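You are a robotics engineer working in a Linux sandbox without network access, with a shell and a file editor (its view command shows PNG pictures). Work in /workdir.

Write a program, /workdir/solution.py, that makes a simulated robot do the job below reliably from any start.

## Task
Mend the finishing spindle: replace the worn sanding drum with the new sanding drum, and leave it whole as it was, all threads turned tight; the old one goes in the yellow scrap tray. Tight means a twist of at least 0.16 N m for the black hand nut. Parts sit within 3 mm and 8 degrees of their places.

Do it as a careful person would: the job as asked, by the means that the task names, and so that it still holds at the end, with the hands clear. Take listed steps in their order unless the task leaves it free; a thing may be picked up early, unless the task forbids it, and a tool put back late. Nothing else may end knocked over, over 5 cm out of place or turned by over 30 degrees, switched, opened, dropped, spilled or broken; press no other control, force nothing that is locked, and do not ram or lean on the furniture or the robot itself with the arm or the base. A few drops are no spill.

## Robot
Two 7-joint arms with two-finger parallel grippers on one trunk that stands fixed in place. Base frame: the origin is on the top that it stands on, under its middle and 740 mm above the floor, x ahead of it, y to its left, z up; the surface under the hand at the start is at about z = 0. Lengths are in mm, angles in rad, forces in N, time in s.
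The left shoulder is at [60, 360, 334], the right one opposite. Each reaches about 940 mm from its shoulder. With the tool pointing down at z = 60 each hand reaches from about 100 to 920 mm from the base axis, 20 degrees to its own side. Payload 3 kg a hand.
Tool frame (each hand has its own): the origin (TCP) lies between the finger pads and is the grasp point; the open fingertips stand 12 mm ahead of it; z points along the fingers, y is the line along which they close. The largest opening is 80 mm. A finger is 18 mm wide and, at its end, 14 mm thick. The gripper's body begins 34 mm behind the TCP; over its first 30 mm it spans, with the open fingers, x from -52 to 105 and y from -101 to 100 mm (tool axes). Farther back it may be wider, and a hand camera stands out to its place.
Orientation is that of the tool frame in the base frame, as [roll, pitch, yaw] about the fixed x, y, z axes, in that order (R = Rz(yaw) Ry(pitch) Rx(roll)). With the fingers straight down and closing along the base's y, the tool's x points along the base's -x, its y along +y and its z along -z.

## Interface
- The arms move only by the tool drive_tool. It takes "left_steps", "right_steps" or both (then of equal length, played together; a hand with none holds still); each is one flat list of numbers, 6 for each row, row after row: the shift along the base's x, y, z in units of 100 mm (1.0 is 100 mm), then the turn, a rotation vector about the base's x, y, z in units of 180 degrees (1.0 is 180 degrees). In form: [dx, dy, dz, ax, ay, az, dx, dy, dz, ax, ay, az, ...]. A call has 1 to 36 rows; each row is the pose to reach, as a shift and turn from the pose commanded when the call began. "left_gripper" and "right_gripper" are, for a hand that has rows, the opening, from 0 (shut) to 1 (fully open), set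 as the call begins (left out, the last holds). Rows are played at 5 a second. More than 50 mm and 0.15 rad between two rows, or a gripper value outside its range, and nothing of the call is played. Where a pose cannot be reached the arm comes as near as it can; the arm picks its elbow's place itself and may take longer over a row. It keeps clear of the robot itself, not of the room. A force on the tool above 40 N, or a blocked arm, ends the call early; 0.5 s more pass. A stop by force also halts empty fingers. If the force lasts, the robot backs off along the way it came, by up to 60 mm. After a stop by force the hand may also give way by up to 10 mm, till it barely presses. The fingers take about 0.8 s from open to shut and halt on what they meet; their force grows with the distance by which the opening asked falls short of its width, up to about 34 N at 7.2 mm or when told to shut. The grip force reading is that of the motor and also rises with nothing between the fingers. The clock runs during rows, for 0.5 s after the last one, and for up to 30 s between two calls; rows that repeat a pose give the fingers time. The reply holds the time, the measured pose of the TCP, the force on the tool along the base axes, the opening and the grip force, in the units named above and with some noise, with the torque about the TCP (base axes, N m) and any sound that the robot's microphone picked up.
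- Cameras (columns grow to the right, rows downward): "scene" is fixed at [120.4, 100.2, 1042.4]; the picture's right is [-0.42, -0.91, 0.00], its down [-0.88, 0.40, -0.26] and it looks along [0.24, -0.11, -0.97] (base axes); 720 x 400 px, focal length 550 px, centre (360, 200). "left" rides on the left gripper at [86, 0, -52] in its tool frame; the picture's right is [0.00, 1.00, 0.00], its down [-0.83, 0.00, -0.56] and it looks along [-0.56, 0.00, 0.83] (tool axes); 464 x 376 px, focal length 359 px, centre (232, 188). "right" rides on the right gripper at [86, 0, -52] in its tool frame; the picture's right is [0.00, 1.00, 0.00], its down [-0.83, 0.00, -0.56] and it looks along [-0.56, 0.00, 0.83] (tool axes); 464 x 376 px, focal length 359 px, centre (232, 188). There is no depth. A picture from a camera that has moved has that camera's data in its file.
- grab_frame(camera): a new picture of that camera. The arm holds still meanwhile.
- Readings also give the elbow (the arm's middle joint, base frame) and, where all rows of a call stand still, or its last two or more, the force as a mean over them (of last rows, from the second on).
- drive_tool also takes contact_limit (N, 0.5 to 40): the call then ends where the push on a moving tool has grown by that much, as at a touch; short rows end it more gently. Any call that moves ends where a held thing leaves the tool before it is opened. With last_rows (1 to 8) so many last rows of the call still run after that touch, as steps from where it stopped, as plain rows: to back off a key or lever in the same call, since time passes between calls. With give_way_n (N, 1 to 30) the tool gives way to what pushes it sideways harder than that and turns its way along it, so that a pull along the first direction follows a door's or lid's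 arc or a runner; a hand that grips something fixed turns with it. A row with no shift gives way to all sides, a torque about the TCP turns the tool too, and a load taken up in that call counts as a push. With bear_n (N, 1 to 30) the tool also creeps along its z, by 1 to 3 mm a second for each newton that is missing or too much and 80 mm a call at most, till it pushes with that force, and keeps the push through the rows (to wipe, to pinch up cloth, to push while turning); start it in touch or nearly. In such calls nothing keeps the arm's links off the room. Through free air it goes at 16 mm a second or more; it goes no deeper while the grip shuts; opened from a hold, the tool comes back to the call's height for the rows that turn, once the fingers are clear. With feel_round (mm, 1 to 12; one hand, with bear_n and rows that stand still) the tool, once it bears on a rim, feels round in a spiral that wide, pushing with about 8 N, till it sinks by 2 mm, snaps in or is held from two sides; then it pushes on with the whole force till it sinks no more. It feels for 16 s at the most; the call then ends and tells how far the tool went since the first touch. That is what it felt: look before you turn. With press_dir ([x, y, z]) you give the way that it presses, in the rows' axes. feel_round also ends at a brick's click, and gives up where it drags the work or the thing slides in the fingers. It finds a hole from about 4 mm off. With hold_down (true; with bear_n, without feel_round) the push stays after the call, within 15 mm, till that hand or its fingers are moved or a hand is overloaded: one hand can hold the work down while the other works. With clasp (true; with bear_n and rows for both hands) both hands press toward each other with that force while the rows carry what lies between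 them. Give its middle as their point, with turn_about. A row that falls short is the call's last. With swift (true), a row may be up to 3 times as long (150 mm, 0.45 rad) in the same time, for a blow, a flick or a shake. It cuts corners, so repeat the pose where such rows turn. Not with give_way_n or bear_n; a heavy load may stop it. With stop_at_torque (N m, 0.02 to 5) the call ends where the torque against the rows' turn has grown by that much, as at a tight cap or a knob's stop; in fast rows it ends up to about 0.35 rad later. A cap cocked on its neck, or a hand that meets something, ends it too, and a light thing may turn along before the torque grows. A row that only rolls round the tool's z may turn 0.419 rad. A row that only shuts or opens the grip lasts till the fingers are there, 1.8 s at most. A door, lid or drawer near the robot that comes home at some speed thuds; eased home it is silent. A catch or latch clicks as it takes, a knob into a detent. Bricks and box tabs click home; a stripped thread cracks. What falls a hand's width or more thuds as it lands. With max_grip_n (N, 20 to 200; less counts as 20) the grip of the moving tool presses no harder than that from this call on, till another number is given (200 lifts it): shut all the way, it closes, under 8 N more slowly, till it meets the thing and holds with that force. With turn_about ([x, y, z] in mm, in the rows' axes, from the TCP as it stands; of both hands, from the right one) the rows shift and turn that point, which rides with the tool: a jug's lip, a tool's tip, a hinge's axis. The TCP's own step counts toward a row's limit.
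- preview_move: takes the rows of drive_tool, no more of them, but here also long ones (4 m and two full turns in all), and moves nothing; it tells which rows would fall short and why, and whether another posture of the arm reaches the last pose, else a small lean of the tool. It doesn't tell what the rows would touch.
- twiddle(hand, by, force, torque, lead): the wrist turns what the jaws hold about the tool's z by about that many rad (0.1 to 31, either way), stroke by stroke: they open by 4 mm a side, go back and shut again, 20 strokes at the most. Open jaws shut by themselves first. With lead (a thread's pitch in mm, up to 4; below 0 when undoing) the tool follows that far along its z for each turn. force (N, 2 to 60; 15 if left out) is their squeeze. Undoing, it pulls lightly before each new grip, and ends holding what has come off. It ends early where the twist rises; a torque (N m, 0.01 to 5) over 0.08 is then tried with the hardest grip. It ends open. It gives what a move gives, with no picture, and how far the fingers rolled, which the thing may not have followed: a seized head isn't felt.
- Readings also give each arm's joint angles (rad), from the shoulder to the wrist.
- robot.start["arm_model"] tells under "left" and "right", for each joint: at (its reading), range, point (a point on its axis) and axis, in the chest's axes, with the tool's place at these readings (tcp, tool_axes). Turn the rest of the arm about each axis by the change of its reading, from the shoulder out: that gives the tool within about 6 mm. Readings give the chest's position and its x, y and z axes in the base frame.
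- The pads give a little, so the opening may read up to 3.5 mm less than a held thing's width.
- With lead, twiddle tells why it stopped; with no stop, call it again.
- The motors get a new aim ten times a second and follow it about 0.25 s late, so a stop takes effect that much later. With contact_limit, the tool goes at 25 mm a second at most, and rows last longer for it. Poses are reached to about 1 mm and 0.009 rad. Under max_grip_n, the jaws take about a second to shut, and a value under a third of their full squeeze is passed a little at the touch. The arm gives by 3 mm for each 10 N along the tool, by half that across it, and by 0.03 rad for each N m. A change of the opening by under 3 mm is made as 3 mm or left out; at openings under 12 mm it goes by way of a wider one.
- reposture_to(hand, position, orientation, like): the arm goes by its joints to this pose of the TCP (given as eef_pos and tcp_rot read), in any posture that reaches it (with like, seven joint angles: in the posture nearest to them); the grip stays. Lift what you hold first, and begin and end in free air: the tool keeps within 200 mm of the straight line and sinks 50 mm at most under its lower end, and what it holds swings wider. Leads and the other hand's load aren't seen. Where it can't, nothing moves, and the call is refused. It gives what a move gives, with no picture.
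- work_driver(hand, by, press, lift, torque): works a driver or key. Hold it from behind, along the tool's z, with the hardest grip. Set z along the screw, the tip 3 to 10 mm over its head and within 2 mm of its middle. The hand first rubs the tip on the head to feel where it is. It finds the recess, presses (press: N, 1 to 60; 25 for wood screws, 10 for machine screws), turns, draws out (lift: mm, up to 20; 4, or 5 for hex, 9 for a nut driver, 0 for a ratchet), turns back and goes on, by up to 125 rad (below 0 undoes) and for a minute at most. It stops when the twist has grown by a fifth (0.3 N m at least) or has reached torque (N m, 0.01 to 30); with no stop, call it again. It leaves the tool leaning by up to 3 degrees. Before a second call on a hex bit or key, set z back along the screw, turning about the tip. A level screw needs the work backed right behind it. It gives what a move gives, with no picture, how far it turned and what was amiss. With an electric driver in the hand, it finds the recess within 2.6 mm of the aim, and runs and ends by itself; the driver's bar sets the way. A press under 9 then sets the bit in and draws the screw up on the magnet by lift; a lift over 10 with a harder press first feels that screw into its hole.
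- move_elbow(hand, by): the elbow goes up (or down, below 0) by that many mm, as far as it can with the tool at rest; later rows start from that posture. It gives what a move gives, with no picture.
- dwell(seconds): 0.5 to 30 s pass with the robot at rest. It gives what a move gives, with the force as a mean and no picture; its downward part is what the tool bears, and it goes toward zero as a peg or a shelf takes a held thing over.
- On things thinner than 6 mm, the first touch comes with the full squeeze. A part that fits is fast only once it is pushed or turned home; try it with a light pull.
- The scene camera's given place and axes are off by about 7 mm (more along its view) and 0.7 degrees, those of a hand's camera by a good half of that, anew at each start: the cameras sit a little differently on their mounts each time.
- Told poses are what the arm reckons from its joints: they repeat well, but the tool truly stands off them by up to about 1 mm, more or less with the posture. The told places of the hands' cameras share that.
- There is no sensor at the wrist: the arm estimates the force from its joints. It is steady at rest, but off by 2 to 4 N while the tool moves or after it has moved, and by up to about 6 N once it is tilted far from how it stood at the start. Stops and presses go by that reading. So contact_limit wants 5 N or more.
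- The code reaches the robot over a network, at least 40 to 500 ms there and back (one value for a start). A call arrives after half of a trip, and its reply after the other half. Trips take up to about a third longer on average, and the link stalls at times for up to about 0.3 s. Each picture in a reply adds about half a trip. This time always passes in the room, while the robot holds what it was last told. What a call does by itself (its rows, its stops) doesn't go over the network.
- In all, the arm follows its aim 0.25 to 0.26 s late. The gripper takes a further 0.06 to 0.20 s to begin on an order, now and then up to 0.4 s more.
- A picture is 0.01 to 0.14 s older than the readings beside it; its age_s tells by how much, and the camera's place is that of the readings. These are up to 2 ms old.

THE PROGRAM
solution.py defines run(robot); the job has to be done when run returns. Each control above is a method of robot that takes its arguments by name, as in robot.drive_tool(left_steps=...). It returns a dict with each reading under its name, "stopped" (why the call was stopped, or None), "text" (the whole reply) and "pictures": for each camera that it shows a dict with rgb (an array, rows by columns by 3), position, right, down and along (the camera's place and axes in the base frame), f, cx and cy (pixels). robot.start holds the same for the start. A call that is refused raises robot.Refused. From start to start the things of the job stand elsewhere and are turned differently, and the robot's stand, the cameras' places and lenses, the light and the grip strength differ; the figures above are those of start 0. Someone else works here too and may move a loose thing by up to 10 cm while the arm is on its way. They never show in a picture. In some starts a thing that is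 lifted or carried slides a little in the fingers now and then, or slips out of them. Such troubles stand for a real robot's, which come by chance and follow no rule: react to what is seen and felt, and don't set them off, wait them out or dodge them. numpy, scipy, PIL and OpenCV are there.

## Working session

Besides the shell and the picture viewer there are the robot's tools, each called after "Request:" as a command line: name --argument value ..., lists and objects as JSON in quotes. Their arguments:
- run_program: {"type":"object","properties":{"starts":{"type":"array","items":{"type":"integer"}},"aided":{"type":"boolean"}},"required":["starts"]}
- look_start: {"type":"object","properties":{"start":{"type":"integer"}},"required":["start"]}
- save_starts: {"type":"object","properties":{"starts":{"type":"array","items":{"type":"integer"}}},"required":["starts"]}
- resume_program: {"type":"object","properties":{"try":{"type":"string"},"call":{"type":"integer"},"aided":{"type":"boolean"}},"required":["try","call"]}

Start 0 reads:
time: 0.0
left_eef_pos: [555.5, 263.7, 380.9]
left_tcp_rot: [3.142, 0.0, 3.141]
left_wrist_force: [0.1, 0.0, 0.1]
left_torque: [0.02, 0.0, -0.02]
left_grip_width: 79.9
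left_grip_force: 0.0
left_joint angles: [0.099, -0.162, 0.087, 2.126, 0.016, 1.178, 0.18]
left_elbow: [88.9, 350.2, 659.1]
right_eef_pos: [581.1, -260.1, 394.6]
right_tcp_rot: [3.142, 0.0, -3.141]
right_wrist_force: [0.0, 0.0, 0.0]
right_torque: [-0.01, -0.01, 0.0]
right_grip_width: 79.9
right_grip_force: 0.1
right_joint angles: [0.106, -0.091, 0.08, 2.012, 0.009, 1.22, 0.185]
right_elbow: [112.2, -347.9, 656.1]
chest position: [0.0, 0.1, 334.2]
chest axes: [[1.0, 0.0, 0.0], [0.0, 1.0, 0.0], [0.0, 0.0, 1.0]]
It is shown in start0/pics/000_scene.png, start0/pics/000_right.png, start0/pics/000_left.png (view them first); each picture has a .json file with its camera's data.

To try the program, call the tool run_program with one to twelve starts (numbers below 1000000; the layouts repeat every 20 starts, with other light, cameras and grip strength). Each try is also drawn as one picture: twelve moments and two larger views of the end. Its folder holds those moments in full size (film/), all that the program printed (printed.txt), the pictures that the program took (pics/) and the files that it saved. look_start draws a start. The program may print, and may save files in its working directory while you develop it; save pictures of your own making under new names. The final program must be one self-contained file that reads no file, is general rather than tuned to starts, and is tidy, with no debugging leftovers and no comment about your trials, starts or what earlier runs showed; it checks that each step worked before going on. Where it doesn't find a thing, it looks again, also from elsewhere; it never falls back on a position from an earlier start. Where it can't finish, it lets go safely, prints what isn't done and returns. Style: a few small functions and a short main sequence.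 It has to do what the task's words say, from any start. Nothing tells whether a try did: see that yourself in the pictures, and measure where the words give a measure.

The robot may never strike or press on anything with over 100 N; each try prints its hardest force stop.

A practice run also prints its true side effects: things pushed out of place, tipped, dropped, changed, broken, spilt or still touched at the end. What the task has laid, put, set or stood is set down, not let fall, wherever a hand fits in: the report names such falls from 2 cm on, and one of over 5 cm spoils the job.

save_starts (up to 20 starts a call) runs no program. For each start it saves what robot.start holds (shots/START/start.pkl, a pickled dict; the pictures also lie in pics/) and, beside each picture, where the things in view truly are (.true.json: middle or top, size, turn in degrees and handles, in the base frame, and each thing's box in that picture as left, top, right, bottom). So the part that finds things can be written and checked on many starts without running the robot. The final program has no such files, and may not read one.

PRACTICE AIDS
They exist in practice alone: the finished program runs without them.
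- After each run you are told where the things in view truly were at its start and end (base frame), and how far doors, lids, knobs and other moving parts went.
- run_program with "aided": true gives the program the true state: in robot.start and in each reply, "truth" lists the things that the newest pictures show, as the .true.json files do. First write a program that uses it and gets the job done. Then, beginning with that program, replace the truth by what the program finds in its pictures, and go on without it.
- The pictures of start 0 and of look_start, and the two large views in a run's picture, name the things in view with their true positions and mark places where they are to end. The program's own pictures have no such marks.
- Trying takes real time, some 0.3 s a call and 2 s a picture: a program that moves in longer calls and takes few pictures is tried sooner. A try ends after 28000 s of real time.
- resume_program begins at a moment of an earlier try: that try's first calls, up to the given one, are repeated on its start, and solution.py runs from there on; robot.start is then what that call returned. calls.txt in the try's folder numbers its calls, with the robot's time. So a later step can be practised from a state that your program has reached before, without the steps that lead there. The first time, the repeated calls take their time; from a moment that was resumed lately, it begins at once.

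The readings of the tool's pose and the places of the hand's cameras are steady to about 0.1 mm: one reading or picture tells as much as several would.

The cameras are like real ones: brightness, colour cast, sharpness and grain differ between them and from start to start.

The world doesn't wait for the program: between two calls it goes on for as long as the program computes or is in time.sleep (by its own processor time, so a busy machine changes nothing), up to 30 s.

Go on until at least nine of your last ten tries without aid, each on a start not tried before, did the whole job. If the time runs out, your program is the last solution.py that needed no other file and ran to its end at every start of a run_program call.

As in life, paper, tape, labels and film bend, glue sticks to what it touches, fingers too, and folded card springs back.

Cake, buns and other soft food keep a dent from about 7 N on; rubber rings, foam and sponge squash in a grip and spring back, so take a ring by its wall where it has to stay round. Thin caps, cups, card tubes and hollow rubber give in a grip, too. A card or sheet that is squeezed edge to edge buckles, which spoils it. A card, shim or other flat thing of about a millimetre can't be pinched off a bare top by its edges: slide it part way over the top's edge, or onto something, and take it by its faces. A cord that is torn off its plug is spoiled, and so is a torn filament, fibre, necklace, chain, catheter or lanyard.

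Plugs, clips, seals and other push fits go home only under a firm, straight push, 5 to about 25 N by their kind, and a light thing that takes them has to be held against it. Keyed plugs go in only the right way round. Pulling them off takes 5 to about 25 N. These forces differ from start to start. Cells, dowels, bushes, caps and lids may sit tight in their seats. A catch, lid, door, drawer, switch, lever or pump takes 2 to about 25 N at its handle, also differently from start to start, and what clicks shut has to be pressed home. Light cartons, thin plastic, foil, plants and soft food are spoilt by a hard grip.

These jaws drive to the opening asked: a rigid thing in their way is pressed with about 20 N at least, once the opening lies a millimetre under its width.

```bash
cd /workdir; ls -laR . | head -50; cat start0/pics/*.json
```

```text
.:
total 16
drwxr-xr-x  4 agent agent 4096 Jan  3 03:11 .
drwxr-xr-x 22 root  root  4096 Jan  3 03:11 ..
drwxr-xr-x  2 agent agent 4096 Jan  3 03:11 pics
drwxr-xr-x  3 agent agent 4096 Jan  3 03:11 start0

./pics:
total 8
drwxr-xr-x 2 agent agent 4096 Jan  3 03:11 .
drwxr-xr-x 4 agent agent 4096 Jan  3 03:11 ..

./start0:
total 12
drwxr-xr-x 3 agent agent 4096 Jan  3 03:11 .
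drwxr-xr-x 4 agent agent 4096 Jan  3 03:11 ..
drwxr-xr-x 2 agent agent 4096 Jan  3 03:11 pics

./start0/pics:
total 880
drwxr-xr-x 2 agent agent   4096 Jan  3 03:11 .
drwxr-xr-x 3 agent agent   4096 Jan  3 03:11 ..
-rw-r--r-- 1 agent agent    192 Jan  1  1970 000_left.json
-rw-r--r-- 1 agent agent 229342 Jan  1  1970 000_left.png
-rw-r--r-- 1 agent agent    193 Jan  1  1970 000_right.json
-rw-r--r-- 1 agent agent 226313 Jan  1  1970 000_right.png
-rw-r--r-- 1 agent agent    196 Jan  1  1970 000_scene.json
-rw-r--r-- 1 agent agent 420121 Jan  1  1970 000_scene.png
{"position": [468.3, 264.6, 434.3], "right": [0.0005, 1.0, 0.0008], "down": [0.8276, -0.0009, 0.5614], "along": [0.5614, 0.0004, -0.8276], "f": 358.9, "cx": 232.0, "cy": 188.0, "age_s": 0.026}{"position": [495.9, -259.3, 446.9], "right": [0.0008, 1.0, 0.0012], "down": [0.8274, -0.0013, 0.5615], "along": [0.5615, 0.0005, -0.8274], "f": 358.9, "cx": 232.0, "cy": 188.0, "age_s": 0.018}{"position": [120.4, 100.2, 1042.4], "right": [-0.416, -0.9094, 0.0], "down": [-0.8781, 0.4017, -0.2601], "along": [0.2365, -0.1082, -0.9656], "f": 549.5, "cx": 360.0, "cy": 200.0, "age_s": 0.109}
```

View /workdir/start0/pics/000_scene.png

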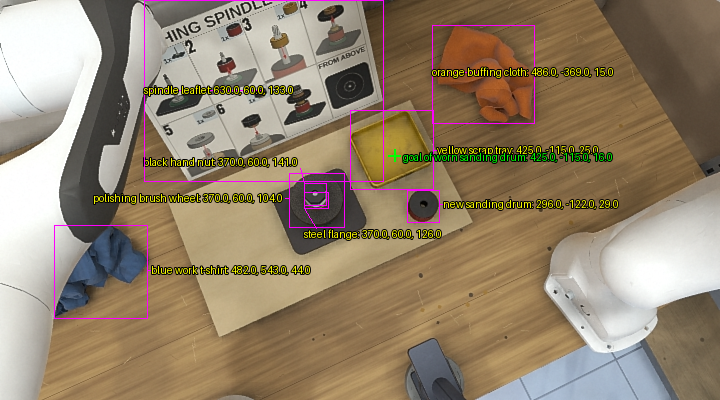

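View /workdir/start0/pics/000_right.png

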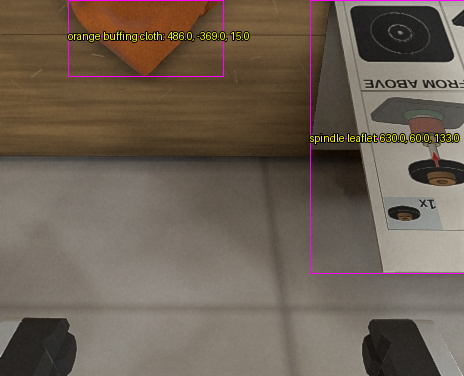

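View /workdir/start0/pics/000_left.png

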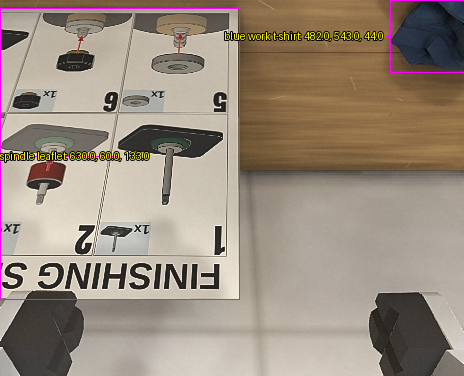

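Request:
save_starts --starts '[0,1,2,3,4,5,6,7,8,9,10,11,12,13,14,15,16,17,18,19]'

```text
shots/0: start.pkl, pics/000_scene.true.json, pics/000_right.true.json, pics/000_left.true.json
shots/1: start.pkl, pics/000_scene.true.json, pics/000_right.true.json, pics/000_left.true.json
shots/2: start.pkl, pics/000_scene.true.json, pics/000_right.true.json, pics/000_left.true.json
shots/3: start.pkl, pics/000_scene.true.json, pics/000_right.true.json, pics/000_left.true.json
shots/4: start.pkl, pics/000_scene.true.json, pics/000_right.true.json, pics/000_left.true.json
shots/5: start.pkl, pics/000_scene.true.json, pics/000_right.true.json, pics/000_left.true.json
shots/6: start.pkl, pics/000_scene.true.json, pics/000_right.true.json, pics/000_left.true.json
shots/7: start.pkl, pics/000_scene.true.json, pics/000_right.true.json, pics/000_left.true.json
shots/8: start.pkl, pics/000_scene.true.json, pics/000_right.true.json, pics/000_left.true.json
shots/9: start.pkl, pics/000_scene.true.json, pics/000_right.true.json, pics/000_left.true.json
shots/10: start.pkl, pics/000_scene.true.json, pics/000_right.true.json, pics/000_left.true.json
shots/11: start.pkl, pics/000_scene.true.json, pics/000_right.true.json, pics/000_left.true.json
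shots/12: start.pkl, pics/000_scene.true.json, pics/000_right.true.json, pics/000_left.true.json
shots/13: start.pkl, pics/000_scene.true.json, pics/000_right.true.json, pics/000_left.true.json
shots/14: start.pkl, pics/000_scene.true.json, pics/000_right.true.json, pics/000_left.true.json
shots/15: start.pkl, pics/000_scene.true.json, pics/000_right.true.json, pics/000_left.true.json
shots/16: start.pkl, pics/000_scene.true.json, pics/000_right.true.json, pics/000_left.true.json
shots/17: start.pkl, pics/000_scene.true.json, pics/000_right.true.json, pics/000_left.true.json
shots/18: start.pkl, pics/000_scene.true.json, pics/000_right.true.json, pics/000_left.true.json
shots/19: start.pkl, pics/000_scene.true.json, pics/000_right.true.json, pics/000_left.true.json
```

Request:
look_start --start 1

```text
time: 0.0
left_eef_pos: [567.6, 248.2, 351.8]
left_tcp_rot: [-3.142, 0.002, -3.14]
left_wrist_force: [0.0, 0.0, 0.0]
left_torque: [0.0, -0.01, 0.0]
left_grip_width: 79.9
left_grip_force: 0.1
left_joint angles: [0.098, -0.099, 0.115, 2.133, 0.012, 1.107, 0.209]
left_elbow: [109.1, 346.0, 657.0]
right_eef_pos: [504.6, -198.7, 363.8]
right_tcp_rot: [-3.141, 0.0, 3.14]
right_wrist_force: [0.0, 0.0, 0.0]
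right_torque: [-0.01, 0.0, 0.0]
right_grip_width: 79.9
right_grip_force: 0.0
right_joint angles: [0.222, -0.25, 0.119, 2.26, 0.033, 1.131, 0.325]
right_elbow: [59.1, -350.2, 660.0]
chest position: [-0.1, 0.0, 333.9]
chest axes: [[1.0, 0.0, 0.0], [0.0, 1.0, 0.0], [0.0, 0.0, 1.0]]
pictures: runs/002_start1/pics/000_scene.png, runs/002_start1/pics/000_right.png, runs/002_start1/pics/000_left.png
```

```bash
cd /workdir; cat shots/0/pics/000_scene.true.json; echo; ls shots/0 shots/0/pics; python3 -c "
import pickle
s=pickle.load(open('shots/0/start.pkl','rb'))
for k,v in s.items():
    if k!='pictures': print(k,v)
print({k:list(v.keys()) for k,v in s['pictures'].items()})
"; nproc; python3 -V; pip list 2>/dev/null
```

```text
{"time_s": 0.0, "things": [{"name": "new sanding drum", "centre": [296.0, -122.0, 29.0], "size": [55.0, 55.0, 34.0], "yaw": -14.0, "tilt": 0, "foot_top_z": [12.0, 46.0], "box": [407, 190, 439, 222]}, {"name": "polishing brush wheel", "centre": [370.0, 60.0, 104.0], "size": [95.0, 95.0, 36.0], "yaw": -90.0, "tilt": 0, "foot_top_z": [86.0, 122.0], "box": [289, 173, 344, 227]}, {"name": "steel flange", "centre": [370.0, 60.0, 126.0], "size": [40.0, 40.0, 8.0], "yaw": -90.0, "tilt": 0, "foot_top_z": [122.0, 130.0], "box": [304, 192, 328, 208]}, {"name": "black hand nut", "centre": [370.0, 60.0, 141.0], "size": [38.0, 38.0, 20.0], "yaw": -90.0, "tilt": 0, "foot_top_z": [131.0, 151.0], "box": [304, 183, 326, 205]}, {"name": "scrap tray", "top": [425.0, -115.0, 16.0], "size": [124.0, 114.0], "yaw": -90.0}, {"name": "spindle leaflet", "centre": [630.0, 60.0, 133.0], "size": [420.0, 193.0, 265.0], "yaw": -90.0, "tilt": 0, "foot_top_z": [0.0, 265.0], "box": [144, 0, 383, 181]}, {"name": "orange buffing cloth", "centre": [486.0, -369.0, 15.0], "corners": [[623.0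, -362.0, 15.0], [544.0, -268.0, 1.0], [372.0, -402.0, 12.0], [448.0, -447.0, 22.0]], "top_z": 57.0, "own_corners": [[435.0, -349.0, 1.0], [372.0, -402.0, 12.0], [586.0, -337.0, 1.0], [544.0, -268.0, 1.0]], "lies_open": 0.3, "box": [432, 25, 534, 123]}, {"name": "yellow scrap tray", "centre": [425.0, -115.0, 25.0], "size": [130.0, 120.0, 26.0], "yaw": -90.0, "tilt": 0, "foot_top_z": [12.0, 38.0], "box": [350, 110, 433, 189]}, {"name": "blue work t-shirt", "centre": [482.0, 543.0, 44.0], "corners": [[567.0, 442.0, 2.0], [545.0, 618.0, 61.0], [392.0, 614.0, 3.0], [417.0, 395.0, 7.0]], "top_z": 144.0, "own_corners": [[388.0, 535.0, 4.0], [492.0, 562.0, 2.0], [401.0, 414.0, 12.0], [413.0, 602.0, 1.0]], "lies_open": 0.12, "neck": [592.0, 511.0, 4.0], "box": [54, 225, 147, 318]}]}
shots/0:
pics
start.pkl

shots/0/pics:
000_left.json
000_left.png
000_left.true.json
000_right.json
000_right.png
000_right.true.json
000_scene.json
000_scene.png
000_scene.true.json
stopped None
text time: 0.0
left_eef_pos: [555.5, 263.7, 380.9]
left_tcp_rot: [3.142, 0.0, 3.141]
left_wrist_force: [0.1, 0.0, 0.1]
left_torque: [0.02, 0.0, -0.02]
left_grip_width: 79.9
left_grip_force: 0.0
left_joint angles: [0.099, -0.162, 0.087, 2.126, 0.016, 1.178, 0.18]
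left_elbow: [88.9, 350.2, 659.1]
right_eef_pos: [581.1, -260.1, 394.6]
right_tcp_rot: [3.142, 0.0, -3.141]
right_wrist_force: [0.0, 0.0, 0.0]
right_torque: [-0.01, -0.01, 0.0]
right_grip_width: 79.9
right_grip_force: 0.1
right_joint angles: [0.106, -0.091, 0.08, 2.012, 0.009, 1.22, 0.185]
right_elbow: [112.2, -347.9, 656.1]
chest position: [0.0, 0.1, 334.2]
chest axes: [[1.0, 0.0, 0.0], [0.0, 1.0, 0.0], [0.0, 0.0, 1.0]]
time 0.0
left_eef_pos [555.5, 263.7, 380.9]
left_tcp_rot [3.142, 0.0, 3.141]
left_wrist_force [0.1, 0.0, 0.1]
left_torque [0.02, 0.0, -0.02]
left_grip_width 79.9
left_grip_force 0.0
left_joint angles [0.099, -0.162, 0.087, 2.126, 0.016, 1.178, 0.18]
left_elbow [88.9, 350.2, 659.1]
right_eef_pos [581.1, -260.1, 394.6]
right_tcp_rot [3.142, 0.0, -3.141]
right_wrist_force [0.0, 0.0, 0.0]
right_torque [-0.01, -0.01, 0.0]
right_grip_width 79.9
right_grip_force 0.1
right_joint angles [0.106, -0.091, 0.08, 2.012, 0.009, 1.22, 0.185]
right_elbow [112.2, -347.9, 656.1]
chest position [0.0, 0.1, 334.2]
chest axes [[1.0, 0.0, 0.0], [0.0, 1.0, 0.0], [0.0, 0.0, 1.0]]
arm_model {'left': {'at': [0.09983, -0.16162, 0.08674, 2.12529, 0.01518, 1.17775, 0.17942], 'range': [[-2.86234, 2.86234], [-1.72788, 1.72788], [-2.86234, 2.86234], [0.10472, 3.03687], [-2.86234, 2.86234], [-0.57596, 3.12414], [-3.64774, 2.07694]], 'point': [[60.0, 360.0, 0.0], [60.0, 360.0, 0.0], [9.4, 365.1, 311.9], [89.4, 349.9, 325.1], [469.2, 279.6, 254.1], [469.2, 279.6, 254.1], [555.7, 263.9, 147.1]], 'axis': [[0.0, 0.0, -1.0], [0.0997, 0.995, 0.0], [0.1602, -0.0161, -0.987], [0.1844, 0.9827, 0.014], [-0.9087, 0.1651, 0.3834], [0.1787, 0.9839, -0.0001], [0.0005, 0.0001, 1.0]], 'slides': [False, False, False, False, False, False, False], 'tcp': [555.7, 263.8, 47.1], 'tool_axes': [[-1.0, 0.0003, 0.0005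], [0.0003, 1.0, -0.0001], [-0.0005, -0.0001, -1.0]]}, 'right': {'at': [0.10629, -0.09023, 0.08063, 2.01167, 0.00803, 1.21999, 0.18466], 'range': [[-2.86234, 2.86234], [-1.72788, 1.72788], [-2.86234, 2.86234], [0.10472, 3.03687], [-2.86234, 2.86234], [-0.57596, 3.12414], [-3.64774, 2.07694]], 'point': [[60.0, -360.0, 0.0], [60.0, -360.0, 0.0], [31.7, -363.0, 314.8], [112.4, -347.7, 322.2], [494.7, -275.9, 267.6], [494.7, -275.9, 267.6], [581.2, -259.8, 160.6]], 'axis': [[0.0, 0.0, 1.0], [-0.1061, 0.9944, 0.0], [-0.0896, -0.0096, 0.9959], [-0.1856, 0.9826, -0.0073], [0.9232, 0.1718, -0.3438], [-0.1829, 0.9831, 0.0003], [-0.0002, 0.0003, -1.0]], 'slides': [False, False, False, False, False, False, False], 'tcp': [581.2, -259.8, 60.6], 'tool_axes': [[-1.0, 0.0007, 0.0002], [0.0007, 1.0, 0.0003], [-0.0002, 0.0003, -1.0]]}}
{'scene': ['position', 'right', 'down', 'along', 'f', 'cx', 'cy', 'age_s', 'rgb'], 'right': ['position', 'right', 'down', 'along', 'f', 'cx', 'cy', 'age_s', 'rgb'], 'left': ['position', 'right', 'down', 'along', 'f', 'cx', 'cy', 'age_s', 'rgb']}
2
Python 3.13.15
```

```bash
cd /workdir; mkdir -p tmp; python3 -c "
from PIL import Image
for g in range(0,20,6):
    W=Image.new('RGB',(1440,1200))
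    for i in range(g,min(g+6,20)):
        W.paste(Image.open(f'shots/{i}/pics/000_scene.png'),(((i-g)%2)*720,((i-g)//2)*400))
    W.save(f'tmp/sc{g}.png')
"
```

```text
(no output)
```

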